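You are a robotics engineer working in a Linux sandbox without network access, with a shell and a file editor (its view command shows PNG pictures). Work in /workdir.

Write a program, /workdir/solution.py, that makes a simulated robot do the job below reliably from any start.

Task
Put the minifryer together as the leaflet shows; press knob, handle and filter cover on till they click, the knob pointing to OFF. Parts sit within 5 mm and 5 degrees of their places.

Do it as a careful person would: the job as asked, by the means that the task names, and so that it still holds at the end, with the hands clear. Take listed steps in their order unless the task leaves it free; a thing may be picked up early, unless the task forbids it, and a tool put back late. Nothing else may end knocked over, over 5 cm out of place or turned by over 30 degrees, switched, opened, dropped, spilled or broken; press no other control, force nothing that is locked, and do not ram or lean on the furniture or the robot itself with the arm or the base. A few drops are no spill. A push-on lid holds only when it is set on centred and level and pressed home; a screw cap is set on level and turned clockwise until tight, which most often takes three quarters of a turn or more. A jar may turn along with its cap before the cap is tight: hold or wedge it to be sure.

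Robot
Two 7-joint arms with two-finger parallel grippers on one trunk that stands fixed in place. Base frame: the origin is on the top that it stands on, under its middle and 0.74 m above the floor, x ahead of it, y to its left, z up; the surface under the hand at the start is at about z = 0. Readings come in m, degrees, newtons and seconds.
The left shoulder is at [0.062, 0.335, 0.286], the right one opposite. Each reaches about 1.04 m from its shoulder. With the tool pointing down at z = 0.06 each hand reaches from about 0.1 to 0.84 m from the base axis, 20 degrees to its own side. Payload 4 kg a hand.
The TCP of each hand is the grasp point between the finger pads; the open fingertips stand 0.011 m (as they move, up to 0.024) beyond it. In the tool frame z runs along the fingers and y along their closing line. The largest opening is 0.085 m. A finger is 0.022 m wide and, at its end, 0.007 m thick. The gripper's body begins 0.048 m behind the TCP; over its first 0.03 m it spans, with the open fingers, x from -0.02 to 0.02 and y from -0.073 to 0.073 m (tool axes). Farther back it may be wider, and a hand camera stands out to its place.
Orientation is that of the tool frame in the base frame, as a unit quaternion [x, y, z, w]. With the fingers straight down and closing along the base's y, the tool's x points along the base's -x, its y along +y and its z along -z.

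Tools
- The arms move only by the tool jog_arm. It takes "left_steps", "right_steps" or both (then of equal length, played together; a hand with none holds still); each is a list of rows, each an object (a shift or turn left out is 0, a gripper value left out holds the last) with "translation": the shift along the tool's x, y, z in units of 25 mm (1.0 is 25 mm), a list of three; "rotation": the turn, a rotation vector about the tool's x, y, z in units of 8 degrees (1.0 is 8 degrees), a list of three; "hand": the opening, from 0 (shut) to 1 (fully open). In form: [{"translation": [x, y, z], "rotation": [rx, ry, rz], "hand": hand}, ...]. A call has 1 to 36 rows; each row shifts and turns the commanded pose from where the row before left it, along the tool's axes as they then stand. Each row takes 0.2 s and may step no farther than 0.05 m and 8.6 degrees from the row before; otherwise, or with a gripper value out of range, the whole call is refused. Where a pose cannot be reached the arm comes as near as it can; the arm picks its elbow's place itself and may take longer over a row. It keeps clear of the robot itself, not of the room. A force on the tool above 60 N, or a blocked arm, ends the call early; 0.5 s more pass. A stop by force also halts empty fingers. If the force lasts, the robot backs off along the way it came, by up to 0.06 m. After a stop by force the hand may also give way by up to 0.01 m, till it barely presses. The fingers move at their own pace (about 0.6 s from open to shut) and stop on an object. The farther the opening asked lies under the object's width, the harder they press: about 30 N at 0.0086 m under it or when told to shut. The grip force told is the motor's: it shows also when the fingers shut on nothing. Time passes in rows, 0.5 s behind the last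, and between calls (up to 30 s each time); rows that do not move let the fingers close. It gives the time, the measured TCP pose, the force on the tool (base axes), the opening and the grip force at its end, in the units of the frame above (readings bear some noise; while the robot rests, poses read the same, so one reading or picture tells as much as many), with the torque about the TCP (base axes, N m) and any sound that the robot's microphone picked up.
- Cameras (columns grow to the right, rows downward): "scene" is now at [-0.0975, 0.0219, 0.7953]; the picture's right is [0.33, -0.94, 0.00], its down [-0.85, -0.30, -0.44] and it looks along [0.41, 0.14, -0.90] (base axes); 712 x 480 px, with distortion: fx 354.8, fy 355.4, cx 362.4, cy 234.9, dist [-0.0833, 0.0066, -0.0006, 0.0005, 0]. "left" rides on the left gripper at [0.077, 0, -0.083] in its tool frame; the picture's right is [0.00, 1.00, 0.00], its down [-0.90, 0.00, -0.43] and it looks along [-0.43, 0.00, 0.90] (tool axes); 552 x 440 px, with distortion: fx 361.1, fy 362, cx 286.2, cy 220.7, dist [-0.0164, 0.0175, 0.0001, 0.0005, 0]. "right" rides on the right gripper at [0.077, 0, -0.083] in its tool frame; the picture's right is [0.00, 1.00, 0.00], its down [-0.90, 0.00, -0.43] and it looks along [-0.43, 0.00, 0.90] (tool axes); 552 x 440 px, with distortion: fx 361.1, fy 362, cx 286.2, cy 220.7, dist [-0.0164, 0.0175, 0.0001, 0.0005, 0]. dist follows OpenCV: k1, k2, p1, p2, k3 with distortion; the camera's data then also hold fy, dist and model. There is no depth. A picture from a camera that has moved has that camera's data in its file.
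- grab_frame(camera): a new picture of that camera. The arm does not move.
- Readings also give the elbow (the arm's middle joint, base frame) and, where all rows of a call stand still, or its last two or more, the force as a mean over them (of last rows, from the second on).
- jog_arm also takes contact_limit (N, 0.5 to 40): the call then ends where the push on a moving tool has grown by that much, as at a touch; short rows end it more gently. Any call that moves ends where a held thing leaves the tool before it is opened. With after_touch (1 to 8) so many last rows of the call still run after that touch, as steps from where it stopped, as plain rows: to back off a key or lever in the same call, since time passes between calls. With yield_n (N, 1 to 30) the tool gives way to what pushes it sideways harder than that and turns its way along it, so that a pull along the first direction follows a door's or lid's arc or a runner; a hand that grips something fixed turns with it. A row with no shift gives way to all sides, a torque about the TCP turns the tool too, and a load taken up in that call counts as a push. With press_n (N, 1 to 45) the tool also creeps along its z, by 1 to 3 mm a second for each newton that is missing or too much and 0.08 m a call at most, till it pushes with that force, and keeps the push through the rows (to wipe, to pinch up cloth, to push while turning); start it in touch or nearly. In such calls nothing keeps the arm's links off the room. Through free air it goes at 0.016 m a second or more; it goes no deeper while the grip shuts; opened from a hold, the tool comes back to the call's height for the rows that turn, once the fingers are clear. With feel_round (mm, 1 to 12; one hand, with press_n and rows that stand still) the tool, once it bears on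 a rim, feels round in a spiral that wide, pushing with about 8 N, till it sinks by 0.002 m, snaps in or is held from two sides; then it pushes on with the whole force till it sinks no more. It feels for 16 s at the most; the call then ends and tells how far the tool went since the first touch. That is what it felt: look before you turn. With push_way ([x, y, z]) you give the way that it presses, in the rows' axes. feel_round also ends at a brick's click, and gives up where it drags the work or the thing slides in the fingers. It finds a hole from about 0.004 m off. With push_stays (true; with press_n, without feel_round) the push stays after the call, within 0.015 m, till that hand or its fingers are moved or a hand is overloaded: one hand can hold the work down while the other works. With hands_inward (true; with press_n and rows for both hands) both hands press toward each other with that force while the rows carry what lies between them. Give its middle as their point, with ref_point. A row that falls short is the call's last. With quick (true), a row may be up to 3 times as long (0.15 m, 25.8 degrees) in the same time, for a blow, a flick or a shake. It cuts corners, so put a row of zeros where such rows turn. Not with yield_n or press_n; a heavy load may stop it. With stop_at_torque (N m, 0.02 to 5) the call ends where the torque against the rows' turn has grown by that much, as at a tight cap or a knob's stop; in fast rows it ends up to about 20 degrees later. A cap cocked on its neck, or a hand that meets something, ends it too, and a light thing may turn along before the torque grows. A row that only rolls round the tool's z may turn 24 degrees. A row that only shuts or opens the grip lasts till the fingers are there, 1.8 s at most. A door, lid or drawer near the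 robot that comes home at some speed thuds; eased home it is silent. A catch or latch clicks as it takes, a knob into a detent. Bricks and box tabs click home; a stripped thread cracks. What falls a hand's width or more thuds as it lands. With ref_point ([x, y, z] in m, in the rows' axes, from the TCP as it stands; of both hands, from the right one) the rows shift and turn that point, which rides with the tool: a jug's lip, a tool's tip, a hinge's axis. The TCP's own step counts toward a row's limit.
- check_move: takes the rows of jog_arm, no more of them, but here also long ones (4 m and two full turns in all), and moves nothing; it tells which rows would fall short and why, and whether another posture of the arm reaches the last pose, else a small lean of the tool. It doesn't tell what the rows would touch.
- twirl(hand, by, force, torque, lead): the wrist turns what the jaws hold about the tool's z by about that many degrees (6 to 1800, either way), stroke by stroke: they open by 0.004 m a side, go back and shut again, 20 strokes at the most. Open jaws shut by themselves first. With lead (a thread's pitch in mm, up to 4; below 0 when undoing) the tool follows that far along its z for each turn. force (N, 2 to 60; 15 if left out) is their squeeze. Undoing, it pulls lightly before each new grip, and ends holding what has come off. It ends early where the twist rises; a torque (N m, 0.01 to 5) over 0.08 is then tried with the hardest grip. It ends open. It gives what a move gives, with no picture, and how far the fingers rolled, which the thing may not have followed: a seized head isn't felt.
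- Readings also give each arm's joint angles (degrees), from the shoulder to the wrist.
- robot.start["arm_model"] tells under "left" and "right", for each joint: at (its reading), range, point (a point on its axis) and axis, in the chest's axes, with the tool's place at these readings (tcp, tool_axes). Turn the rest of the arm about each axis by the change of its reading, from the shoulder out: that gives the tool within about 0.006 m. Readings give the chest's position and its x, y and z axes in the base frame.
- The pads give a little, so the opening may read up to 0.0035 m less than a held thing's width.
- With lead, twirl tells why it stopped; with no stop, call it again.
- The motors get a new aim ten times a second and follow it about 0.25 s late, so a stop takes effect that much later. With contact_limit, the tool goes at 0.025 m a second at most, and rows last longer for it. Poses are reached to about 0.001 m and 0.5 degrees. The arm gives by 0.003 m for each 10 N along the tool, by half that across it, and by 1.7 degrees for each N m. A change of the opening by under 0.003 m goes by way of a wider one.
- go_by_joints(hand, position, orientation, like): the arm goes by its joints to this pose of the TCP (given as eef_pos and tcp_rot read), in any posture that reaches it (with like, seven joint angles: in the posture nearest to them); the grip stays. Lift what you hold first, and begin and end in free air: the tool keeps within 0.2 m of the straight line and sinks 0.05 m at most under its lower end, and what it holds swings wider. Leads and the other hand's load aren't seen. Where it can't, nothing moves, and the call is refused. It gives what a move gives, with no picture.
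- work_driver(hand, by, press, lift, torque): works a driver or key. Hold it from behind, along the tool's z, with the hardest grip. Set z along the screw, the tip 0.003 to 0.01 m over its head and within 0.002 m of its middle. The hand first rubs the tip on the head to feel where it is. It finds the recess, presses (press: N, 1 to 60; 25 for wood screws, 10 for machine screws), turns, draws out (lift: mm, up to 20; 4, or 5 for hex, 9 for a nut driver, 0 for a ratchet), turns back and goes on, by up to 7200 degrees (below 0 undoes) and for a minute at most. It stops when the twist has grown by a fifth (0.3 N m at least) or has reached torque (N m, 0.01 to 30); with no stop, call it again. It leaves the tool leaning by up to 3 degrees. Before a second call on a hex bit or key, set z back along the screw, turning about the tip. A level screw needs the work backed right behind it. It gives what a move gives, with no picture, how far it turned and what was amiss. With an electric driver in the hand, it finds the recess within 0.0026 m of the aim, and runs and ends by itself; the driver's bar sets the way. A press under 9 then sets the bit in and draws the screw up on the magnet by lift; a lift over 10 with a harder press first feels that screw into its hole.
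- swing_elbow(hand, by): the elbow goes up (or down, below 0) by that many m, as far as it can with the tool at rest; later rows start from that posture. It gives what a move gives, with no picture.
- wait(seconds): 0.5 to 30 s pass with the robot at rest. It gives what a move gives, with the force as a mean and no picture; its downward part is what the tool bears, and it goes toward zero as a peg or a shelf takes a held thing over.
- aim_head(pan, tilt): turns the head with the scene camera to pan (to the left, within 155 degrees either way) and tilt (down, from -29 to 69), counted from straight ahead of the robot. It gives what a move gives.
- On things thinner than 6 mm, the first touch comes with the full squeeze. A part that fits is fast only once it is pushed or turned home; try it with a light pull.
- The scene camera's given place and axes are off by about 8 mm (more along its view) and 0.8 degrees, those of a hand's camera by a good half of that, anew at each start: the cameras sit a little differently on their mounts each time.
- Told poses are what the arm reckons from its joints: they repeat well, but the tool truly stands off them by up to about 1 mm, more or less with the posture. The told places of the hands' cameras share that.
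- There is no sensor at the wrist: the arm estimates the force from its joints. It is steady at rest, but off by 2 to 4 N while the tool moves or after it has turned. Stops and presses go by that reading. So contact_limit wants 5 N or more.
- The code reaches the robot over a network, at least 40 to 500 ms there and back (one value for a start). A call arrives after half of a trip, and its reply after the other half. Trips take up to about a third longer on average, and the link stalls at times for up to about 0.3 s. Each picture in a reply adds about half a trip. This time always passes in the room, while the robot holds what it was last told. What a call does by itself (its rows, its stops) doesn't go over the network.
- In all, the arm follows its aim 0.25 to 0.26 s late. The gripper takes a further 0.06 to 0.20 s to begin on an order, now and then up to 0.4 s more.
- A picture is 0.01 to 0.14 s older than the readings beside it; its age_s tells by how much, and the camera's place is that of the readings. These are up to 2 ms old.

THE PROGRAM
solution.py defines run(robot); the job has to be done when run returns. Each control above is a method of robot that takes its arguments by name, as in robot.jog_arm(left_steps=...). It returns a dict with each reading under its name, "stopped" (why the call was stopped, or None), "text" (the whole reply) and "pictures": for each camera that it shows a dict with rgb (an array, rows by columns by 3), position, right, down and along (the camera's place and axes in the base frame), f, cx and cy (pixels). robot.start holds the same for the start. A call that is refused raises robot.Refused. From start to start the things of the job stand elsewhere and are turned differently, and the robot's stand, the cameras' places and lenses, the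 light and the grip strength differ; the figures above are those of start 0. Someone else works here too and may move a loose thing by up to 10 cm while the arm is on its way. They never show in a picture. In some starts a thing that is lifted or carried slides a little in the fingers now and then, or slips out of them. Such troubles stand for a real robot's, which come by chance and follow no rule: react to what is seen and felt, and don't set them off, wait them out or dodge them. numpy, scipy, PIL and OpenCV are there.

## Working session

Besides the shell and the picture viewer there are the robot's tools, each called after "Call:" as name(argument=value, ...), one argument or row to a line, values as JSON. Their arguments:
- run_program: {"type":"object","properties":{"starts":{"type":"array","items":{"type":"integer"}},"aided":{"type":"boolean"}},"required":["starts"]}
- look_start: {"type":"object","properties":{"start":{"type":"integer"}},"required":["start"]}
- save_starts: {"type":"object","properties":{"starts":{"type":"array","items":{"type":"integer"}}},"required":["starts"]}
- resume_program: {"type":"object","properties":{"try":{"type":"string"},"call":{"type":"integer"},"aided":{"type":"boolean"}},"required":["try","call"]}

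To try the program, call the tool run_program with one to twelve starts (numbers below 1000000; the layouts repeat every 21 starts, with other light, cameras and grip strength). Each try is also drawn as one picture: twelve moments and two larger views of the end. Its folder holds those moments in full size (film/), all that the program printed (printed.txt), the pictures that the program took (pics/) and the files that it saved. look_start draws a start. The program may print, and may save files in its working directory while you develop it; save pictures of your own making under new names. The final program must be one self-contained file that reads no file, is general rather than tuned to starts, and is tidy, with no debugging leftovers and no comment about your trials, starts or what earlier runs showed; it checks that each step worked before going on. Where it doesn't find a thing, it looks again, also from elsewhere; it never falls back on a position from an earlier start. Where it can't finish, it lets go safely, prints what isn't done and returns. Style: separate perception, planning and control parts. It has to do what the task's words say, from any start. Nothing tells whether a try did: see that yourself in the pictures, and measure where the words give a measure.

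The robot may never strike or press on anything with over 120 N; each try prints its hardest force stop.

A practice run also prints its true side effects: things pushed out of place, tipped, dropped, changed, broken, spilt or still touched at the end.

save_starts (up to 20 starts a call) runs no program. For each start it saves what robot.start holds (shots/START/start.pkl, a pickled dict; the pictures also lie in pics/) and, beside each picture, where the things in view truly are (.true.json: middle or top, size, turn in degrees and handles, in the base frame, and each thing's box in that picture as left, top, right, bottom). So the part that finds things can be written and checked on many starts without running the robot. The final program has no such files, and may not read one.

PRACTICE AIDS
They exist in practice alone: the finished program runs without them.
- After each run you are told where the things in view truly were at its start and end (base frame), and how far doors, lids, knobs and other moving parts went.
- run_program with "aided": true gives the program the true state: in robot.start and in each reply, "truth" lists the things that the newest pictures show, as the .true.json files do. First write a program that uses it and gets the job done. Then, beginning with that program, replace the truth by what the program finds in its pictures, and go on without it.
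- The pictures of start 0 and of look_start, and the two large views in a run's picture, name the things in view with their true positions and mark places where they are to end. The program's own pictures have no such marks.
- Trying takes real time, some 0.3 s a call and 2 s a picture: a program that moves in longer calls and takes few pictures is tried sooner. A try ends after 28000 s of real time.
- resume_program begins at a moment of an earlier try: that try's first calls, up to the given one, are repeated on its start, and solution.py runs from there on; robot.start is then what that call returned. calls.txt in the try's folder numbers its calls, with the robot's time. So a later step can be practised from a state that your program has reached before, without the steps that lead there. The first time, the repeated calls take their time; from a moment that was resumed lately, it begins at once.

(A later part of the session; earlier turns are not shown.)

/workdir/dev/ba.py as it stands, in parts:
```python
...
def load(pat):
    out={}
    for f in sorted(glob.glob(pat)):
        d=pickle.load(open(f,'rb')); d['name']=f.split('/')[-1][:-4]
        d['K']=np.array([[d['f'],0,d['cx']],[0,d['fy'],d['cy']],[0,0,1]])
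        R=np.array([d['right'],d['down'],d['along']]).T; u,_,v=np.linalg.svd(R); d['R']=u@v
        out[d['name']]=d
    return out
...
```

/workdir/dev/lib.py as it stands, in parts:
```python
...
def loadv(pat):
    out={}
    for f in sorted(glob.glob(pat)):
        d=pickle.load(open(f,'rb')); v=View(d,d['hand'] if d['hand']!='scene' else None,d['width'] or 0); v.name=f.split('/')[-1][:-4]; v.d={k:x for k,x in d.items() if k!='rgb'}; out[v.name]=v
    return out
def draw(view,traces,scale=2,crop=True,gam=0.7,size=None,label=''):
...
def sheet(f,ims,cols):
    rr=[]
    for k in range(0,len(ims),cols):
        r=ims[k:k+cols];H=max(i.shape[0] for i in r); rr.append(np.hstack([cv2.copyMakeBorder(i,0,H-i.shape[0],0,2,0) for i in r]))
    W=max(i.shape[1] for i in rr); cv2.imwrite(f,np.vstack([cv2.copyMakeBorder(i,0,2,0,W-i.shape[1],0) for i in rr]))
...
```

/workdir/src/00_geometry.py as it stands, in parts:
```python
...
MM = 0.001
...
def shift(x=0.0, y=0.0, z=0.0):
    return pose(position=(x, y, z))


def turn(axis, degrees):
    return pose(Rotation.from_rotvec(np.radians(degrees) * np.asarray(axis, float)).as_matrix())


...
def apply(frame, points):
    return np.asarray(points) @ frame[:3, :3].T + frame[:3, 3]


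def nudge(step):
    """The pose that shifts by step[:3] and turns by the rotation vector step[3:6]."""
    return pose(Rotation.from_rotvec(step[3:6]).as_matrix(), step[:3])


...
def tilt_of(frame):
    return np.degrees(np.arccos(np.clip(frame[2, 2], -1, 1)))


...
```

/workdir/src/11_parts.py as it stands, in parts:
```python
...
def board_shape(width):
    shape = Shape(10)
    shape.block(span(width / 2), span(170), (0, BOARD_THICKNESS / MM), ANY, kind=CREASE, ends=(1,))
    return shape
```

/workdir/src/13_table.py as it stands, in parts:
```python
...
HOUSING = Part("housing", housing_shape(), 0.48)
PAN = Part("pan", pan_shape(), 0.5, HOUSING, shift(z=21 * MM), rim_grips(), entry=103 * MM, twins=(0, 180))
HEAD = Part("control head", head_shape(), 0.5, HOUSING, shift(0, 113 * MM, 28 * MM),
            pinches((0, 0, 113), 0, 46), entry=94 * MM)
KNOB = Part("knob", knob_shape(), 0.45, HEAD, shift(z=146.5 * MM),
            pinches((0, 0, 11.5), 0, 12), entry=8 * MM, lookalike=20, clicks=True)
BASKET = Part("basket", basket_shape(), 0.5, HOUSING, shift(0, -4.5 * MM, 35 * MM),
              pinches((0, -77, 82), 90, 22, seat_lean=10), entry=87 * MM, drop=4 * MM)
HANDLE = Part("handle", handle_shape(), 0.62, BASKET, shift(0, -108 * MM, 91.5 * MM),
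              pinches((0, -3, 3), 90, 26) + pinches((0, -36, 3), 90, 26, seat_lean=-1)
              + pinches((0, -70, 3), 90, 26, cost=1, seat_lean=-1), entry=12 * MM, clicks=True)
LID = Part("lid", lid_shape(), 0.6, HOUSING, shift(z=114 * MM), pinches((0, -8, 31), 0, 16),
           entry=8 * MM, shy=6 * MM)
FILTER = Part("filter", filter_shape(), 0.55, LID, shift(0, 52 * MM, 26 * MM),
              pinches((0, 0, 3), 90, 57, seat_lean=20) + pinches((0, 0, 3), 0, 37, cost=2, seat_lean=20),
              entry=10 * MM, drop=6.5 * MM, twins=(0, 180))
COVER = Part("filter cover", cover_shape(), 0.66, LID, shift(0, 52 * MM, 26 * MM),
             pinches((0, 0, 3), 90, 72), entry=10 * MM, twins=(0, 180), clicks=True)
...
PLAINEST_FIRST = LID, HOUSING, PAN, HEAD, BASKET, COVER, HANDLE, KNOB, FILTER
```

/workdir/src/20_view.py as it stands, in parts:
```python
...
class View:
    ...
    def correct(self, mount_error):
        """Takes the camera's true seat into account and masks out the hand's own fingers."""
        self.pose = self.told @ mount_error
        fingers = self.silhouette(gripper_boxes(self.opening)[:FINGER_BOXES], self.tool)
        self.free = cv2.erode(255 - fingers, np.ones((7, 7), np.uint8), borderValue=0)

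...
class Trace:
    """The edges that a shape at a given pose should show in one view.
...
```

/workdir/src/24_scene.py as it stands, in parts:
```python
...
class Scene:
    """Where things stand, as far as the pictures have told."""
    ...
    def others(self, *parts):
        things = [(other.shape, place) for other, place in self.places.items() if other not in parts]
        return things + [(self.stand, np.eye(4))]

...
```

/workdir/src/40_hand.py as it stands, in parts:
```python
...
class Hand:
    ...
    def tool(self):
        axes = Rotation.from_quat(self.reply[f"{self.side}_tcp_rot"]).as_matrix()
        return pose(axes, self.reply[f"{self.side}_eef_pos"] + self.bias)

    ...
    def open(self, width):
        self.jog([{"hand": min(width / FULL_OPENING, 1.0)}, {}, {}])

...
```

```bash
cd /workdir; cat src/31_plan.py dev/hooks.py dev/lib.py dev/build.py; cat runs/017_start64/log.txt | cut -c1-220
```

```text
TABLE_TOP = np.array([[[-1, -2, -0.1], [2, 2, -2 * MM]]])
PERCH_HEIGHT = 0.31  # from here an empty hand may travel by its joints
STAND_OFF = 0.07  # how far before a grip the hand stops to look
RELAY_COST = 4  # of laying a part down in between to take it anew


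@dataclass
class Plan:
    """How one hand brings a part to a goal."""
    side: str
    grip: Grip
    goal: np.ndarray  # the part's pose at the end
    cost: float
    seats: bool  # whether the goal is the part's seat or a spot on the table


def raised(frame, height):
    return shift(z=max(height - frame[2, 3], 0)) @ frame


class Planner:
    """Chooses the hand, the grip and the route for a part, given where the other things stand."""

    def __init__(self, arms, part, scene):
        self.arms, self.part, self.scene = arms, part, scene
        self.things = [(shape.boxes, place) for shape, place in scene.others(part)]
        self.ground = [(shape.boxes, shift(z=-2 * MM) @ place) for shape, place in scene.boards] + [(TABLE_TOP, np.eye(4))]
        self.unknown = self.beyond(*scene.bounds)
        self.clear_height = max(extent(*thing)[1][2] for thing in self.things[:-1]) + 0.022

    @staticmethod
    def beyond(low, high):
        """Boxes for the space beside and behind the parts, where walls or the leaning leaflet may be."""
        room = Shape(1)
        room.box(span(2000), (max(470, high[1] / MM + 70), 2000), span(2000))
        room.box(span(2000), (min(-470, low[1] / MM - 120), -2000), span(2000))
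        for x, z in ((540, 60), (580, 120), (620, 180), (660, 240), (700, 280), (740, 2000)):
            room.box((x, 2000), span(2000), (-2000, z))
        return room.boxes

    def clearance(self, boxes, frames):
        return min(separation(boxes, frame, *obstacle) for frame in frames for obstacle in self.things + self.ground)

    def trespass(self, boxes, frames):
        return max(0, -min(separation(boxes, frame, self.unknown, np.eye(4)) for frame in frames))

    def overhead(self, tool):
        """The pose above this one at which an empty hand is clear of everything."""
        return raised(tool, self.clear_height + 0.03)

    def perch(self, side, tool):
        """A pose high above this one and well within the arm's reach."""
        reach = self.arms[side].reach(tool) * (1, 1, 0)
        return raised(shift(*unit(reach) * min(0.58 - np.linalg.norm(reach), 0)) @ tool, PERCH_HEIGHT)

    def lifted(self, tool, hold):
        """The pose above this one at which the part in the fingers is clear of everything."""
        lowest = extent(self.part.shape.boxes, tool @ inverse(hold))[0][2]
        return shift(z=max(self.clear_height - lowest, 0)) @ tool

    def sweeps(self, side, start, end, hold):
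        """Ways from one tool pose to another that swing round the shoulder and keep the part level."""
        arm = self.arms[side]
        joints = arm.solve([start, end])[0]
        first, last = (np.array([np.hypot(x, y), np.arctan2(y, x), z]) for x, y, z in
                       (tool[:3, 3] - arm.shoulder for tool in (start, end)))
        places = [tool @ inverse(hold) for tool in (start, end)]
        tilts = [step_between(level(place), place) for place in places]
        spin = np.diff(joints * arm.signs, axis=0)[0] @ (1, 0, 0, 0, -0.6, 0, -1)
        spin += wrap(yaw_of(places[1]) - yaw_of(places[0]) - spin)
        middle = np.array([0.35, -0.4 * np.sign(arm.shoulder[1]), max(first[2], last[2])])
        for stops in ([], [(middle, 0), (middle, 1)], [(middle, 0.2), (middle, 0.8)], [(middle, 0.5)]):
            knots = np.array([np.r_[polar, share] for polar, share in [(first, 0), *stops, (last, 1)]])
            tools = [start]
            for a, b in zip(knots, knots[1:]):
                count = int(np.abs((b - a) / (0.08, 0.17, 0.08, 20 / (abs(spin) + 1))).max()) + 1
                for radius, azimuth, z, share in np.linspace(a, b, count + 1)[1:]:
                    tilt = tilts[1] + (tilts[0] - tilts[1]) * max(1 - len(tools) / 4, 0)
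                    axes = (turn(Z, yaw_of(places[0]) + share * spin) @ nudge(tilt) @ hold)[:3, :3]
                    tools.append(pose(axes, arm.shoulder + (radius * np.cos(azimuth), radius * np.sin(azimuth), z)))
            yield tools[:-1] + [end]

    def strain(self, side, tools):
        """The cost of following these tool poses, by how near the arm comes to its limits."""
        joints, margins = self.arms[side].solve(tools)
        if margins.min() < 3 or np.abs(np.diff(joints, axis=0)).max() > 100:
            return np.inf
        return max(0, 25 - margins.min()) ** 2 / 120

    def route(self, side, start, end, hold, width):
        """The cost and the tool poses of the best way to carry the part between two lifted poses."""
        hand, load, best = gripper_boxes(width), self.part.shape.boxes, (np.inf, None)
        for tools in self.sweeps(side, start, end, hold):
            cost = self.strain(side, tools) + 0.02 * len(tools)
            places = [tool @ inverse(hold) for tool in tools]
            cost += 100 * (self.trespass(hand, tools) + self.trespass(load, places) - self.trespass(load, places[:1]))
            if cost < best[0] and min(self.clearance(hand, tools), self.clearance(load, places)) > 0.012:
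                best = cost, tools
        return best

    def cost_at(self, side, tool, grip):
        """The cost of bringing the open hand down to this pose, or away from it."""
        near = tool @ shift(z=-STAND_OFF)
        way = [tool, tool @ shift(z=-STAND_OFF / 2), near, self.overhead(near), self.perch(side, near)]
        cost = self.strain(side, way)
        if cost == np.inf:
            return cost
        hand = gripper_boxes(min(grip.width + 2 * grip.play, FULL_OPENING))
        fingers = min(self.clearance(boxes[:TIP_BOXES], way[:1]) for boxes in (hand, gripper_boxes(grip.width)))
        body = self.clearance(hand[TIP_BOXES:], way[:4])
        if fingers < 0 or body < 2 * MM:
            return np.inf
        return cost + 100 * self.trespass(hand, way) + 300 * max(12 * MM - body, 0) + 1000 * max(3 * MM - fingers, 0)

    def ways_to_take(self, place, grips, penalties):
        costs = {(side, grip): grip.cost + penalties.get((side, grip), 0) + self.cost_at(side, place @ grip.take, grip)
                 for side, grip in grips}
        return {key: cost for key, cost in costs.items() if cost < np.inf}

    def ways_to_leave(self, goals, grips, seats):
        plans = [Plan(side, grip, goal, self.cost_at(side, shift(z=self.part.drop + 8 * MM) @ goal @ grip.leave, grip), seats)
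                 for side, grip in grips for goal in goals]
        return [plan for plan in plans if plan.cost < np.inf]

    def join(self, place, takes, leaves, limit):
        """The cheapest plan, under the limit, that joins a way to take the part with a way to leave it."""
        best = None
        options = [replace(plan, cost=plan.cost + takes.get((plan.side, plan.grip), np.inf)) for plan in leaves]
        for plan in sorted(options, key=lambda option: option.cost):
            if plan.cost >= limit - 0.2:
                break
            grip = plan.grip
            ends = (self.lifted(tool, grip.hold) for tool in (place @ grip.take, plan.goal @ grip.hold))
            plan.cost += self.route(plan.side, *ends, grip.hold, grip.width)[0]
            if plan.cost < limit:
                best, limit = plan, plan.cost
        return best

    def free_spots(self):
        """Poses on the table, with room round them, at which the part could be laid down."""
        bounds = self.part.shape.bounds
        middle, radius = shift(*-bounds.mean(axis=0)[:2]), np.linalg.norm(np.ptp(bounds, axis=0)[:2]) / 2
        probe, spots = np.array([[[0, 0, 0.012], [0, 0, 0.3]]]), []
        for x, y in itertools.product(np.arange(0.18, 0.47, 0.03), np.arange(-0.6, 0.61, 0.03)):
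            free = min(separation(probe, shift(x, y), *thing) for thing in self.things + [(self.unknown, np.eye(4))])
            if free > radius:
                spots.append((min(free - radius, 0.07) - 0.1 * np.hypot(2 * (x - 0.36), y), x, y))
        poses, chosen = [], []
        for _, *spot in sorted(spots, reverse=True):
            if len(chosen) < 4 and all(np.hypot(*np.subtract(spot, other)) > 0.12 for other in chosen):
                frames = [shift(*spot) @ turn(Z, yaw) @ middle for yaw in range(0, 360, 45)]
                heights = [self.scene.support(self.part, frame, 5 * MM) for frame in frames]
                flat = [shift(z=height) @ frame for frame, height in zip(frames, heights) if height is not None]
                poses += flat
                chosen += [spot] * bool(flat)
        return poses

    def plan(self, place, seat, penalties):
        """The best plan that takes the part to its seat, or to a spot from which that is easy; else None."""
        grips = list(itertools.product(self.arms, self.part.grips))
        takes = self.ways_to_take(place, grips, penalties)
        seatings = self.ways_to_leave([seat @ turn(Z, twin) for twin in self.part.twins],
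                                      [(side, grip) for side, grip in grips if grip.seats], True)
        best = self.join(place, takes, seatings, np.inf)
        easiest = sorted(takes, key=takes.get)[:6]
        for spot in self.free_spots() if takes else ():
            limit = (best.cost if best else np.inf) - RELAY_COST
            if takes[easiest[0]] + 1 > limit:
                break
            again = self.ways_to_take(spot, {(plan.side, plan.grip) for plan in seatings}, {})
            second = self.join(spot, again, seatings, limit - takes[easiest[0]])
            first = second and self.join(place, takes, self.ways_to_leave([spot], easiest, False), limit - second.cost)
            if first:
                best = replace(first, cost=first.cost + second.cost + RELAY_COST)
        return best


# development-only logging, exec'd at the end of solution.py
import pickle as _pk, os as _os, time as _time, traceback as _tb
_os.makedirs('v',exist_ok=True); _LOG=open('log.txt','w',buffering=1); _J={'n':0,'t':0,'truth':{}}
np.set_printoptions(suppress=True,linewidth=200)
_NAMES={'minifryer housing':(HOUSING,-4.5,62),'oil pan':(PAN,0,50),'control head':(HEAD,76.5,77),'small fry basket':(BASKET,28.5,52),'minifryer lid':(LID,0,26),'grease filter':(FILTER,0,4.5),'heat knob':(KNOB,0,11),'basket handle':(HANDLE,36.5,9),'filter cover':(COVER,0,6.5)}
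def _log(*a): print('%6.1f'%_J['t'],*a,file=_LOG)
def _st(s): return '(%.1f %.1f %.1f | %.1f %.1f %.1f)'%(*(s[:3]*1e3),*np.degrees(s[3:]))
def _err(p,T):
    if p not in _J['truth']: return ''
    c,yaw,tilt,y,z=_J['truth'][p]; e=(apply(T,np.array([0,-y,z])*MM)-c)*1e3; per=360/len(p.twins)
    return 'err(%.1f %.1f %.1f yaw %.1f tilt %.1f/%d)'%(*e,(yaw_of(T)-yaw+per/2)%per-per/2,tilt_of(T),tilt)
def _tp(p): c,yaw,tilt,y,z=_J['truth'][p]; return shift(*c)@turn(Z,yaw)@shift(0,y*MM,-z*MM)
def _true(p,host=None):
    if p not in _J['truth'] or p.host not in _J['truth']: return ''
    s=_tp(p.host)@p.seat if host is None or p.host is HOUSING else _tp(HOUSING)@p.host.seat@p.seat
    d=step_between(s,nearest_twin(p,_tp(p),s)); return 'TRUE(%.0f %.0f %.0f yaw %.0f tilt %d)'%(*(d[:3]*1e3),np.degrees(d[5]),_J['truth'][p][2])
def _state():
    j=_J.get('job')
    if j: _pk.dump(dict(places={p.name:T for p,T in j.scene.places.items()},mounts=j.scene.mounts,fryer=[p.name for p in j.scene.fryer],boards=[(s.boxes,f) for s,f in j.scene.boards],bounds=j.scene.bounds,held=j.held,side=j.hand.side,calls=_J.get('calls')),open('v/%03d.state'%_J['n'],'wb'))
def _wrap(cls,name,after=None,before=None):
    f=getattr(cls,name,None)
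    if f is None: return
    def g(self,*a,**k):
        b=before(self,*a,**k) if before else None
        r=f(self,*a,**k)
        if after: after(self,r,b,*a,**k)
        return r
    setattr(cls,name,g)
def _call(h,r,b,control,**k):
    R=h.reply; _J['t']=R['t']; _J['calls']=_J.get('calls',0)+1; s=h.side; rows=k.get(s+'_steps',[{}]); opt={a:v for a,v in k.items() if a in('contact_limit','press_n','feel_round')}
    if 'hand' in rows[0]: opt['hand']=round(rows[0]['hand']*85)
    if opt or r or R.get('heard'): _log('    #%d'%_J['calls'],s[0],control,opt,'z %.1f w %.1f'%(1e3*h.tool[2,3],1e3*h.width),'F',R[s+'_wrist_force'],'G',R[s+'_finger_force'],'HEARD '+str(R['heard']) if R.get('heard') else '',('STOP '+r[:110]) if r else '')
_wrap(Hand,'call',_call)
class _Tap:
    def __init__(s,r): s.r=r
    def __getattr__(s,k): return getattr(s.r,k)
    def grab_frame(s,camera):
        r=s.r.grab_frame(camera=camera); _state(); _J['n']+=1; _J['calls']+=1; h=_J['job'].hands.get(camera)
        for t in r.get('truth') or []:
            if t['name'] in _NAMES: p,y,z=_NAMES[t['name']]; _J['truth'][p]=(np.array(t['centre']),t['yaw'],t['tilt'],y,z)
        _pk.dump({**r['pictures'][camera],'hand':camera,'width':h and h.width,'truth':r.get('truth'),'q':h and h.reply[camera+'_joint angles']},open('v/%03d.pkl'%_J['n'],'wb')); return r
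_fe=fit_edges
def fit_edges(*a,**k):
    f=_fe(*a,**k); _J.setdefault('fits',[]).append(f); return f
def _b(s,p,*a,**k): _J['fits']=[]; return s.places.get(p if isinstance(p,Part) else HOUSING)
def _sc(): return ' '.join('%.2f/%.1f'%(f.score,f.cover) for f in sorted(_J['fits'],key=lambda f:-f.evidence*(len(_J['fits'])>3))[:3])
def _a(tag):
    def f(s,r,b,p,*a,**k):
        p=p if isinstance(p,Part) else HOUSING; T=s.places.get(p)
        _log('  v%d'%_J['n'],tag,p.name,bool(r),_sc(),_st(step_between(b,T)) if b is not None and T is not None else '',_err(p,T) if T is not None else '')
    return f
for _n in ('track','locate','track_fryer'): _wrap(Scene,_n,_a(_n),_b)
_wrap(Scene,'track_held',lambda s,r,b,p,held,v,*a:_log('  v%d'%_J['n'],'held',p.name,_sc(),_st(step_between(held,r)) if r is not None else None,'w %.1f'%(1e3*v.opening),_err(p,s.places[p])),_b)
_wrap(Planner,'plan',lambda s,r,b,*a,**k:_log('PLAN',s.part.name,r and '%s grip %d lean %.0f cost %.1f %s'%(r.side,s.part.grips.index(r.grip) if r.grip in s.part.grips else -1,180-tilt_of(r.grip.take),r.cost,'seat' if r.seats else 'RELAY')))
_wrap(Job,'inspect',lambda s,r,b,*a,**k:(lambda p:_log('DONE',p.name,_st(s.scene.misfit(p)),_true(p)))(a[0] if isinstance(a[0],Part) else a[0].part))
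def _si(self,msg): Exception.__init__(self,msg); _log('SETBACK',msg)
Setback.__init__=_si
def run(robot):
    t0=_time.time(); job=_J['job']=Job(_Tap(robot))
    if _os.path.exists('/workdir/dev/resume.state') and robot.start['t']>0:
        d=_pk.load(open('/workdir/dev/resume.state','rb')); P={p.name:p for p in PLAINEST_FIRST}; S=job.scene
        S.places={P[k]:T for k,T in d['places'].items()}; S.mounts=d['mounts']; S.fryer=[P[k] for k in d['fryer']]; S.bounds=d['bounds']
        S.boards=[(board_shape(round(b[0,1,0]*2e3)),f) for b,f in d['boards']]; job.hand=job.hands[d['side']]; job.survey=lambda:None
    try: job.run()
    except Exception: _log(_tb.format_exc()); print(_tb.format_exc()[-600:])
    _state(); _log('END real %.0f s'%(_time.time()-t0),*[p.name+' '+_true(p,HOUSING) for p in STEPS if _J['truth']])
import glob,pickle,sys,os,re,time
def source(maxn='99'):
    return ''.join(open(f).read() for f in sorted(glob.glob('/workdir/src/*.py')) if os.path.basename(f)[:2]<=maxn)
for _f in sorted(glob.glob('/workdir/src/*.py')): exec(compile(open(_f).read(),_f,'exec'))
np.set_printoptions(suppress=True,linewidth=200)
def loadv(pat):
    out={}
    for f in sorted(glob.glob(pat)):
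        d=pickle.load(open(f,'rb')); v=View(d,d['hand'] if d['hand']!='scene' else None,d['width'] or 0); v.name=f.split('/')[-1][:-4]; v.d={k:x for k,x in d.items() if k!='rgb'}; out[v.name]=v
    return out
def draw(view,traces,scale=2,crop=True,gam=0.7,size=None,label=''):
    im=(255*(view.rgb[:,:,::-1]/255)**gam).astype('u1')
    px=np.concatenate([t.pixels for t in traces]) if traces else np.zeros((0,2))
    lo=np.array([0,0]);hi=np.array(im.shape[1::-1])
    if crop and len(px): lo=np.maximum(px.min(0)-15,0).astype(int);hi=np.minimum(px.max(0)+15,hi).astype(int)
    if size: scale=size/max(hi-lo)
    im=cv2.resize(im[lo[1]:hi[1],lo[0]:hi[0]],None,fx=scale,fy=scale,interpolation=cv2.INTER_CUBIC)
    for t in traces:
        if not len(t.index): continue
        o,w=match(*t.search(3),np.zeros(len(t.index)),0.8)
        for p,k in zip(t.pixels,w):
            cv2.circle(im,tuple(np.round(((p-lo+.5)*scale-.5)*8).astype(int).tolist()),8,(0,255,0) if k>.5 else (255,0,255),-1,cv2.LINE_AA,3)
    if view.hand: im=im[::-1,::-1].copy()
    cv2.putText(im,label or getattr(view,'name',''),(2,11),0,.4,(0,255,255))
    return im
def sheet(f,ims,cols):
    rr=[]
    for k in range(0,len(ims),cols):
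        r=ims[k:k+cols];H=max(i.shape[0] for i in r); rr.append(np.hstack([cv2.copyMakeBorder(i,0,H-i.shape[0],0,2,0) for i in r]))
    W=max(i.shape[1] for i in rr); cv2.imwrite(f,np.vstack([cv2.copyMakeBorder(i,0,2,0,W-i.shape[1],0) for i in rr]))
def ortho(view,T,ax,c,u,v,s=3,gam=0.6,g=10):
    U,W=np.meshgrid(np.arange(u[0],u[1],1/s),np.arange(v[1],v[0],-1/s))
    P=np.zeros(U.shape+(3,)); a,b=[i for i in range(3) if i!=ax]; P[...,a]=U;P[...,b]=W;P[...,ax]=c
    im=cv2.remap((255*(view.rgb[:,:,::-1]/255)**gam).astype('u1'),view.project(apply(T,P*MM))[0].astype('f4'),None,cv2.INTER_CUBIC)
    ov=im.copy()
    for k in range(-300,300,g):
        cv2.line(ov,(int((k-u[0])*s),0),(int((k-u[0])*s),9999),(0,255,0),1); cv2.line(ov,(0,int((v[1]-k)*s)),(9999,int((v[1]-k)*s)),(0,255,0),1)
    im=cv2.addWeighted(im,.75,ov,.25,0)
    for k in range(-300,300,2*g):
        cv2.putText(im,str(k),(int((k-u[0])*s)+1,10),0,.35,(0,0,255)); cv2.putText(im,str(k),(0,int((v[1]-k)*s)-1),0,.35,(0,0,255))
    return im
def zoom(view,p,half,s,gam=.7):
    c=view.project(np.array(p))[0]; M=np.array([[-s,0,s*(c[0]+half)],[0,-s,s*(c[1]+half)]])
    return cv2.warpAffine((255*(view.rgb[:,:,::-1]/255)**gam).astype('u1'),M,(int(2*half*s),)*2,flags=cv2.INTER_CUBIC)
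import sys,glob
s=''.join(open(f).read() for f in sorted(glob.glob('/workdir/src/*.py')))
if 'dev' in sys.argv: s+="\n\nexec(open('/workdir/dev/hooks.py').read())\n"
open('/workdir/solution.py','w').write(s); compile(s,'solution.py','exec'); print(len(s.splitlines()),'lines')
  85.6   v10 locate lid True 0.88/4.6 0.88/4.6 0.88/4.6  err(-0.5 -1.3 -0.3 yaw 0.0 tilt 0.2/0)
  85.6   v10 locate housing True 0.77/4.8 0.77/4.8 0.77/4.8  err(0.2 -0.3 0.1 yaw -0.5 tilt 0.5/0)
  85.6   v10 locate pan True 0.71/3.3 0.71/3.3 0.71/3.3  err(-0.5 -0.1 -0.1 yaw -0.0 tilt 0.2/0)
  85.6   v10 locate control head True 0.61/2.5 0.61/2.5 0.34/2.4  err(-1.1 -0.5 0.6 yaw -0.8 tilt 6.4/6)
  85.6   v10 locate basket True 0.61/4.5 0.61/4.5 0.61/4.5  err(0.1 -1.9 1.5 yaw 0.5 tilt 0.3/0)
  85.6   v10 locate filter cover True 0.85/4.5 0.85/4.5 0.85/4.5  err(-0.7 -1.1 -1.4 yaw -0.2 tilt 0.6/0)
  85.6   v10 locate handle True 0.87/4.6 0.87/4.6 0.87/4.6  err(-0.5 -0.1 -0.3 yaw -0.4 tilt 2.7/0)
  85.6   v10 locate knob True 0.70/3.3 0.70/3.3 0.70/3.3  err(-1.4 -1.9 1.7 yaw 0.2 tilt 3.3/0)
  85.6   v10 locate filter True 0.67/4.2 0.67/4.2 0.67/4.2  err(-1.5 -1.1 -1.6 yaw 0.8 tilt 9.0/9)
  85.6 PLAN pan right grip 27 lean 18 cost 1.9 seat
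 127.0   v11 track pan True 0.79/1.0 (0.4 0.7 1.2 | -0.0 -0.2 -0.0) err(-1.5 -0.3 0.7 yaw -0.0 tilt 0.2/0)
 129.9     #37 r jog_arm {'hand': 35} z 211.6 w 34.4 F [3.5, 0.5, 2.4] G 0.0  
 131.9   v12 track pan True 0.77/0.8 (0.1 0.2 0.1 | -0.1 0.1 0.0) err(-1.8 -0.0 0.8 yaw 0.0 tilt 0.1/0)
 136.4     #41 r jog_arm {'contact_limit': 8} z 104.2 w 34.4 F [1.0, -0.6, 0.0] G 0.1  
 138.0     #42 r jog_arm {'hand': 0} z 103.9 w 10.8 F [0.7, -0.5, 0.8] G 42.5  
 139.0   v13 held pan 0.46/0.3 0.47/0.3 0.33/0.4 (-0.6 0.8 -3.6 | -0.1 1.3 -0.1) w 10.8 err(-1.3 0.2 -3.0 yaw -0.4 tilt 1.3/0)
 144.7   v14 held pan 0.73/0.2 0.73/0.2 0.72/0.2 (3.8 1.3 3.0 | 0.7 -2.2 0.2) w 10.8 err(-1.1 1.6 -1.1 yaw -0.3 tilt 0.5/1)
 150.3   v15 held pan 0.66/0.3 0.65/0.3 0.73/0.3 (-3.0 0.4 -5.3 | 0.1 2.1 0.1) w 10.8 err(-2.3 1.9 -1.5 yaw -0.1 tilt 2.2/3)
 150.3   v15 track_fryer housing True 0.74/0.4 (1.3 -0.8 0.0 | -0.0 -0.0 0.2) err(-0.7 -1.5 0.2 yaw -0.1 tilt 0.3/0)
 153.1   v16 held pan 0.75/0.3 0.74/0.3 (-0.0 -0.1 0.0 | -0.1 0.0 -0.0) w 10.8 err(-2.1 1.9 -1.1 yaw -0.0 tilt 0.0/1)
 153.1   v16 track_fryer housing True 0.77/0.4 (-0.0 -0.2 0.1 | -0.0 0.0 -0.0) err(-0.9 -1.5 0.3 yaw -0.2 tilt 0.3/0)
 155.4   v17 held pan 0.78/0.3 0.78/0.3 (-0.1 0.2 -0.1 | 0.1 0.1 0.0) w 10.8 err(-2.2 2.1 -0.7 yaw 0.0 tilt 0.0/1)
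 155.4   v17 track_fryer housing True 0.81/0.3 (-0.4 -0.0 0.1 | -0.0 0.0 0.0) err(-0.9 -1.1 0.4 yaw -0.1 tilt 0.3/0)
 160.5     #58 r jog_arm {'contact_limit': 8} z 156.6 w 10.8 F [1.1, 0.7, -0.9] G 42.4  
 165.9     #61 r jog_arm {'contact_limit': 12} z 121.1 w 10.8 F [-2.6, -0.5, 3.9] G 42.4  
 168.3     #62 r jog_arm {'hand': 35} z 121.2 w 34.9 F [0.8, -0.3, -0.4] G 0.0  
 173.3     #66 r jog_arm {'hand': 85} z 211.4 w 84.8 F [-0.7, -0.8, -0.1] G 0.0  
 181.8   v21 track_fryer housing True 0.54/1.4 (4.6 0.1 1.0 | -0.0 -0.3 -0.0) err(-0.9 -1.4 1.4 yaw -0.2 tilt 0.1/0)
 181.8   v21 track pan True 0.46/2.4 (-1.5 7.2 -6.6 | 3.3 3.4 1.0) err(-5.7 8.1 -6.4 yaw 0.9 tilt 4.8/0)
 181.8 DONE pan (-3.1 -7.2 -7.6 | -3.3 -3.4 1.0) TRUE(3 1 -0 yaw -0 tilt 0)
 181.8 PLAN control head right grip 5 lean 0 cost 0.2 seat
 194.3   v22 track control head True 0.71/1.0 (-0.8 0.1 0.8 | -0.3 0.0 0.2) err(-0.7 -0.6 1.6 yaw -0.5 tilt 6.5/6)
 197.1     #82 r jog_arm {'hand': 58} z 209.1 w 58.8 F [-3.1, -0.5, 0.1] G 0.1  
 198.9   v23 track control head True 0.78/1.0 (-0.1 0.3 0.4 | 0.3 -0.0 0.1) err(-0.9 -0.6 1.6 yaw -0.4 tilt 6.4/6)
 203.2     #86 r jog_arm {'contact_limit': 8} z 141.8 w 58.8 F [1.0, 0.6, 1.5] G 0.1  
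 204.6     #87 r jog_arm {'hand': 0} z 141.9 w 46.1 F [0.9, 0.3, 1.0] G 42.8  
 205.6   v24 held control head 0.75/0.8 0.74/0.8 (0.5 -1.4 -0.4 | -0.4 -0.0 -0.1) w 46.1 err(-2.1 -0.8 2.1 yaw -0.4 tilt 6.4/6)
 210.4   v25 held control head 0.77/0.8 0.77/0.8 (0.0 0.4 -0.1 | 0.2 0.0 -0.0) w 46.1 err(-0.9 -0.4 1.2 yaw -0.4 tilt 6.4/6)
 218.1   v26 held control head 0.67/0.9 0.67/0.9 0.67/0.9 (0.7 2.2 -5.1 | 1.0 -0.2 0.0) w 46.1 err(-1.0 -0.6 0.6 yaw -0.2 tilt 0.6/1)
 218.1   v26 track_fryer housing False 0.46/0.5 0.31/0.5 0.23/0.7 (0.0 0.0 0.0 | 0.0 0.0 0.0) err(-0.9 -1.4 1.4 yaw -0.2 tilt 0.1/0)
 218.1 SETBACK the fryer is not where it was
 218.1 END real 214 s pan TRUE(3 1 -0 yaw -0 tilt 0) control head TRUE(1 1 111 yaw 0 tilt 1) knob TRUE(523 29 -174 yaw 80 tilt 0) basket TRUE(-263 74 -27 yaw -80 tilt 0) handle TRUE(-150 -31 -118 yaw -154 tilt 0) lid TRU
```

```bash
cd /workdir; cat >> dev/lib.py <<'EOF'
PARTS={p.name:p for p in PLAINEST_FIRST}
NAMES={'minifryer housing':(HOUSING,-4.5,62),'oil pan':(PAN,0,50),'control head':(HEAD,76.5,77),'small fry basket':(BASKET,28.5,52),'minifryer lid':(LID,0,26),'grease filter':(FILTER,0,4.5),'heat knob':(KNOB,0,11),'basket handle':(HANDLE,36.5,9),'filter cover':(COVER,0,6.5)}
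def truth_of(v):
    out={}
    for t in v.d.get('truth') or []:
        if t['name'] in NAMES: p,y,z=NAMES[t['name']]; out[p]=shift(*t['centre'])@turn(Z,t['yaw'])@shift(0,y*MM,-z*MM)
    return out
def state(run,n):
    "scene after picture n was processed"
    d=pickle.load(open(glob.glob('/workdir/runs/%s/v/%03d.state'%(run,n))[0],'rb'))
    S=Scene({'left':np.array([.062,.335,.286]),'right':np.array([.062,-.335,.286])})
    S.places={PARTS[k]:T for k,T in d['places'].items()}; S.mounts=d['mounts']; S.fryer=[PARTS[k] for k in d['fryer']]; S.bounds=d['bounds']
    S.boards=[(board_shape(round(b[0,1,0]*2e3)),f) for b,f in d['boards']]; S.d=d
    return S
def pic(run,n,S=None):
    v=list(loadv('/workdir/runs/%s/v/%03d.pkl'%(run,n)).values())[0]
    S=S or state(run,max(n,10))
    if v.hand: v.correct(nudge(S.mounts[v.hand]))
    return v
EOF
cat > dev/show.py <<'EOF'
# show.py run cols scale n1 n2 ... : pictures with the state after each drawn in
from lib import *
run,cols,scale=sys.argv[1],int(sys.argv[2]),float(sys.argv[3]); ims=[]
for a in sys.argv[4:]:
    n=int(a.rstrip('r')); S=state(run,max(n,10)); v=pic(run,n,S)
    tr=[] if a.endswith('r') else [Trace(v,p.shape,T,S.others(p)) for p,T in S.places.items()]
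    ims.append(draw(v,tr,scale,crop=False))
sheet('/tmp/s.png',ims,cols)
EOF
cd dev; python show.py 017_start64 3 1.15 17r 18r 19r 20r 21r 26r
```

```text
(no output)
```

View /tmp/s.png

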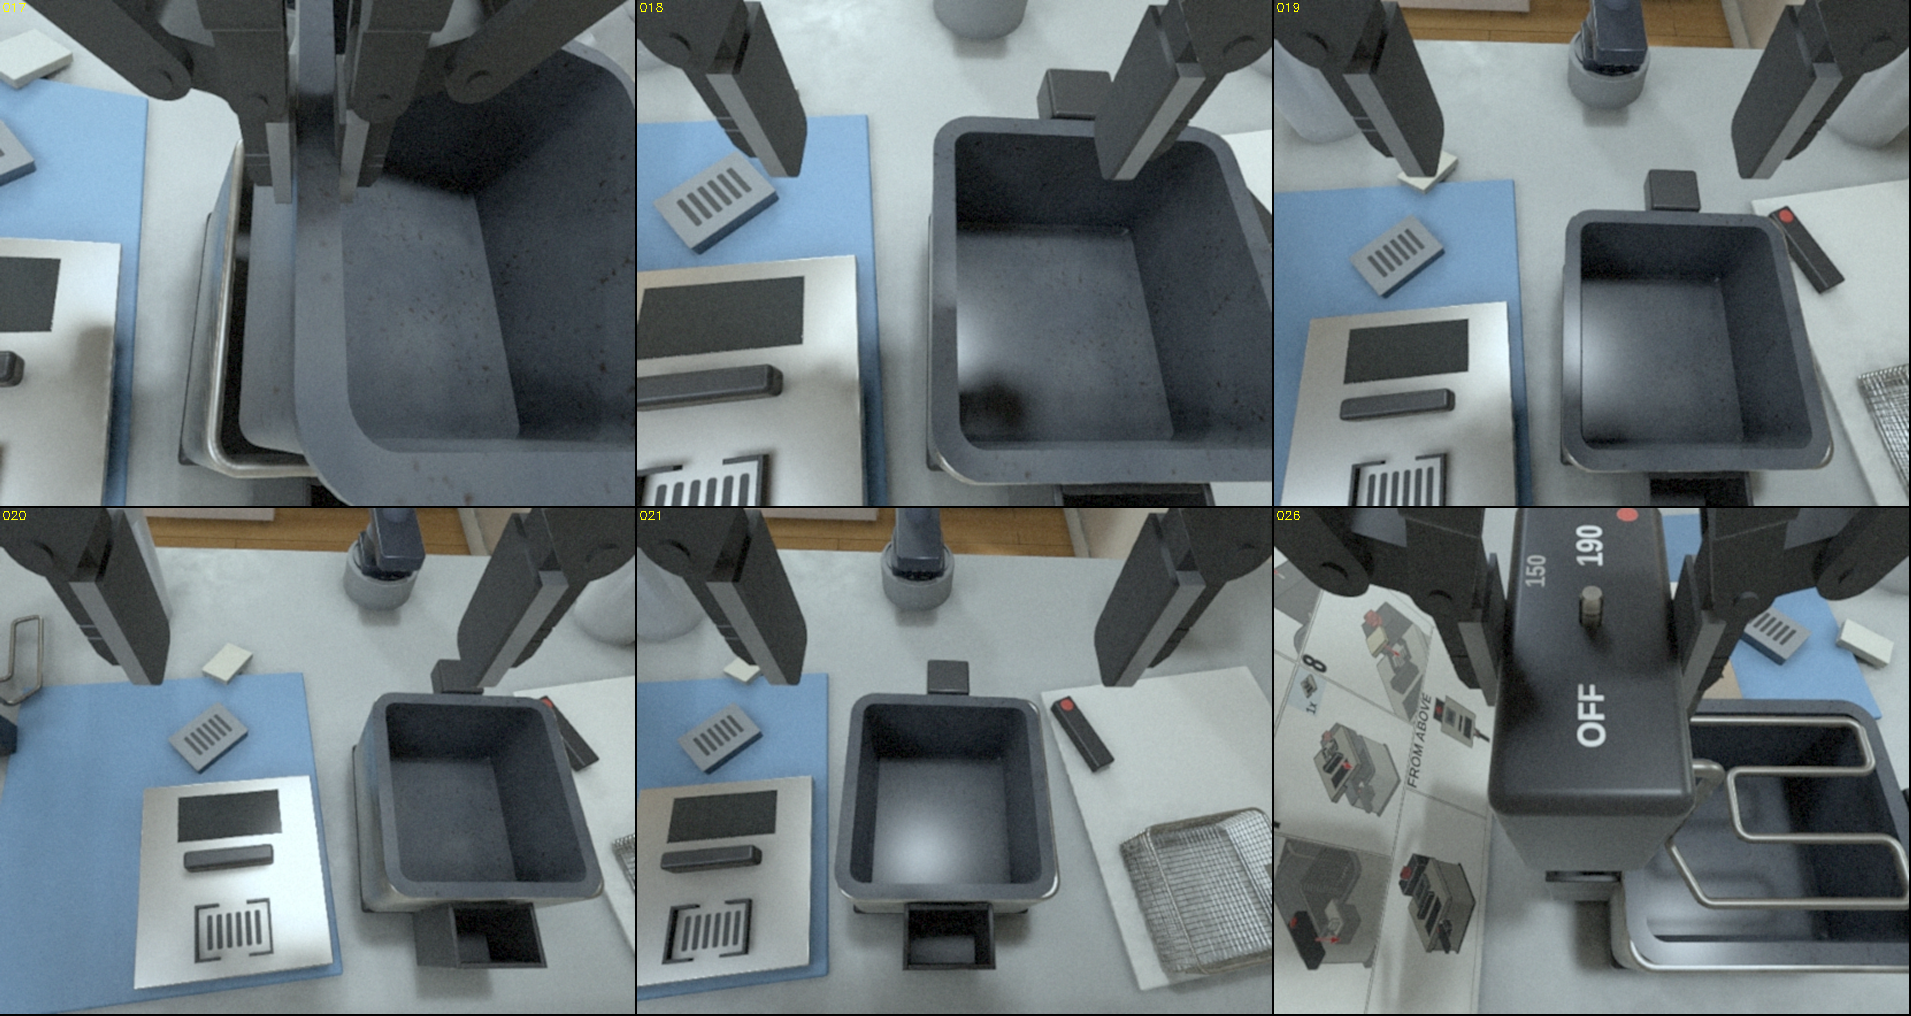

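```bash
cd /workdir/dev; cat > /tmp/a.py <<'EOF'
from lib import *
for run in ('017_start63','017_start64'):
  for n in (13,14,15,16,17,18):
    S=state(run,n); v=pic(run,n,S); T=truth_of(v)
    print(n,'tool',(v.tool[:3,3]*1e3).round(1),'%.1f'%(180-tilt_of(v.tool)),[ (t['name'][-3:],t['centre'],t['yaw'],t['tilt']) for t in v.d['truth'] if t['name'] in('oil pan','minifryer housing')],'believed after',(apply(S.places[PAN],[0,0,.05])*1e3).round(1),(apply(S.places[HOUSING],[0,.0045,.062])*1e3).round(1))
  print(S.mounts)
EOF
PYTHONPATH=. python /tmp/a.py; sed -n 55,66p ../runs/017_start64/calls.txt | cut -c1-300
```

```text
55 155.4 s wait
56 155.5 s grab_frame
57 156.3 s jog_arm
58 160.5 s jog_arm
59 162.4 s jog_arm
60 163.2 s jog_arm
61 165.9 s jog_arm
62 168.3 s jog_arm
63 170.3 s jog_arm
64 171.0 s jog_arm
65 171.8 s jog_arm
66 173.3 s jog_armTraceback (most recent call last):
  File "/tmp/a.py", line 1, in <module>
    from lib import *
  File "/workdir/dev/lib.py", line 4, in <module>
    for _f in sorted(glob.glob('/workdir/src/*.py')): exec(compile(open(_f).read(),_f,'exec'))
                                                      ~~~~^^^^^^^^^^^^^^^^^^^^^^^^^^^^^^^^^^^^
  File "/workdir/src/00_geometry.py", line 10, in <module>
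    import cv2
ModuleNotFoundError: No module named 'cv2'
```

```bash
cd /workdir/dev; cp /tmp/a.py a.py; python a.py
```

```text
13 tool [260.1 594.9 105.5] 17.6 [('ing', [0.4, 0.184, 0.062], -90.0, 0), ('pan', [0.183, 0.585, 0.058], 7.0, 0)] believed after [182.8 585.9  59. ] [400.5 183.7  62.9]
14 tool [261.7 595.5 280.4] 17.5 [('ing', [0.4, 0.184, 0.062], -90.0, 0), ('pan', [0.187, 0.586, 0.23], 7.0, 3)] believed after [185.3 587.1 232.1] [400.5 183.7  62.9]
15 tool [397.1 105.6 274.9] 19.6 [('ing', [0.4, 0.184, 0.062], -90.0, 0), ('pan', [0.395, 0.182, 0.227], -90.0, 1)] believed after [396.  184.2 229.5] [400.7 183.8  63. ]
16 tool [395.7 104.9 244.9] 19.6 [('ing', [0.4, 0.184, 0.062], -90.0, 0), ('pan', [0.395, 0.182, 0.197], -91.0, 1)] believed after [396.3 183.3 199.7] [400.4 183.6  63. ]
17 tool [395.9 105.1 227. ] 19.5 [('ing', [0.4, 0.184, 0.062], -90.0, 0), ('pan', [0.396, 0.182, 0.179], -91.0, 1)] believed after [393.8 175.7  73.3] [400.3 183.7  63.1]
18 tool [386.9  92.7 211.1] 2.2 [('ing', [0.398, 0.175, 0.062], -95.0, 0), ('pan', [0.393, 0.173, 0.071], -95.0, 0)] believed after [393.8 175.7  73.3] [400.3 183.7  63.1]
{'left': array([ 0.00270541,  0.00346902, -0.01124825,  0.00374426,  0.00028129, -0.00538117]), 'right': array([-0.00090815,  0.00016912, -0.00581409, -0.00508165,  0.00154562,  0.00039494])}
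13 tool [228.7 287.2 104.2] 18.0 [('ing', [0.362, 0.024, 0.062], -92.0, 0), ('pan', [0.231, 0.365, 0.058], 89.0, 0)] believed after [229.7 365.2  55. ] [362.1  23.7  62.2]
14 tool [228.5 286.8 278.1] 17.7 [('ing', [0.362, 0.024, 0.062], -92.0, 0), ('pan', [0.23, 0.364, 0.231], 89.0, 1)] believed after [228.9 365.6 229.9] [362.1  23.7  62.2]
15 tool [356.3 -54.2 277.5] 18.1 [('ing', [0.362, 0.024, 0.062], -92.0, 0), ('pan', [0.36, 0.022, 0.226], 88.0, 3)] believed after [357.7  23.9 224.5] [361.3  22.5  62.2]
16 tool [355.1 -57.  249. ] 20.1 [('ing', [0.362, 0.024, 0.062], -92.0, 0), ('pan', [0.359, 0.021, 0.2], 88.0, 1)] believed after [356.9  22.9 198.9] [361.1  22.5  62.3]
17 tool [354.2 -56.8 230.6] 20.1 [('ing', [0.362, 0.024, 0.062], -92.0, 0), ('pan', [0.358, 0.021, 0.181], 88.0, 1)] believed after [355.9  20.6  72.7] [361.1  22.9  62.4]
18 tool [353.6 -65.8 211.5] 3.1 [('ing', [0.362, 0.02, 0.062], -92.0, 0), ('pan', [0.358, 0.017, 0.071], 88.0, 0)] believed after [355.9  20.6  72.7] [361.1  22.9  62.4]
{'left': array([ 0.00336304,  0.00060924,  0.00063946,  0.00165053, -0.00202315,  0.00076908]), 'right': array([ 0.00247915,  0.00215096, -0.00162319,  0.00587692, -0.00389957, -0.00244528])}
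```

```bash
cd /workdir/dev; python show.py 017_start64 2 1.6 13 16 21 26
```

```text
(no output)
```

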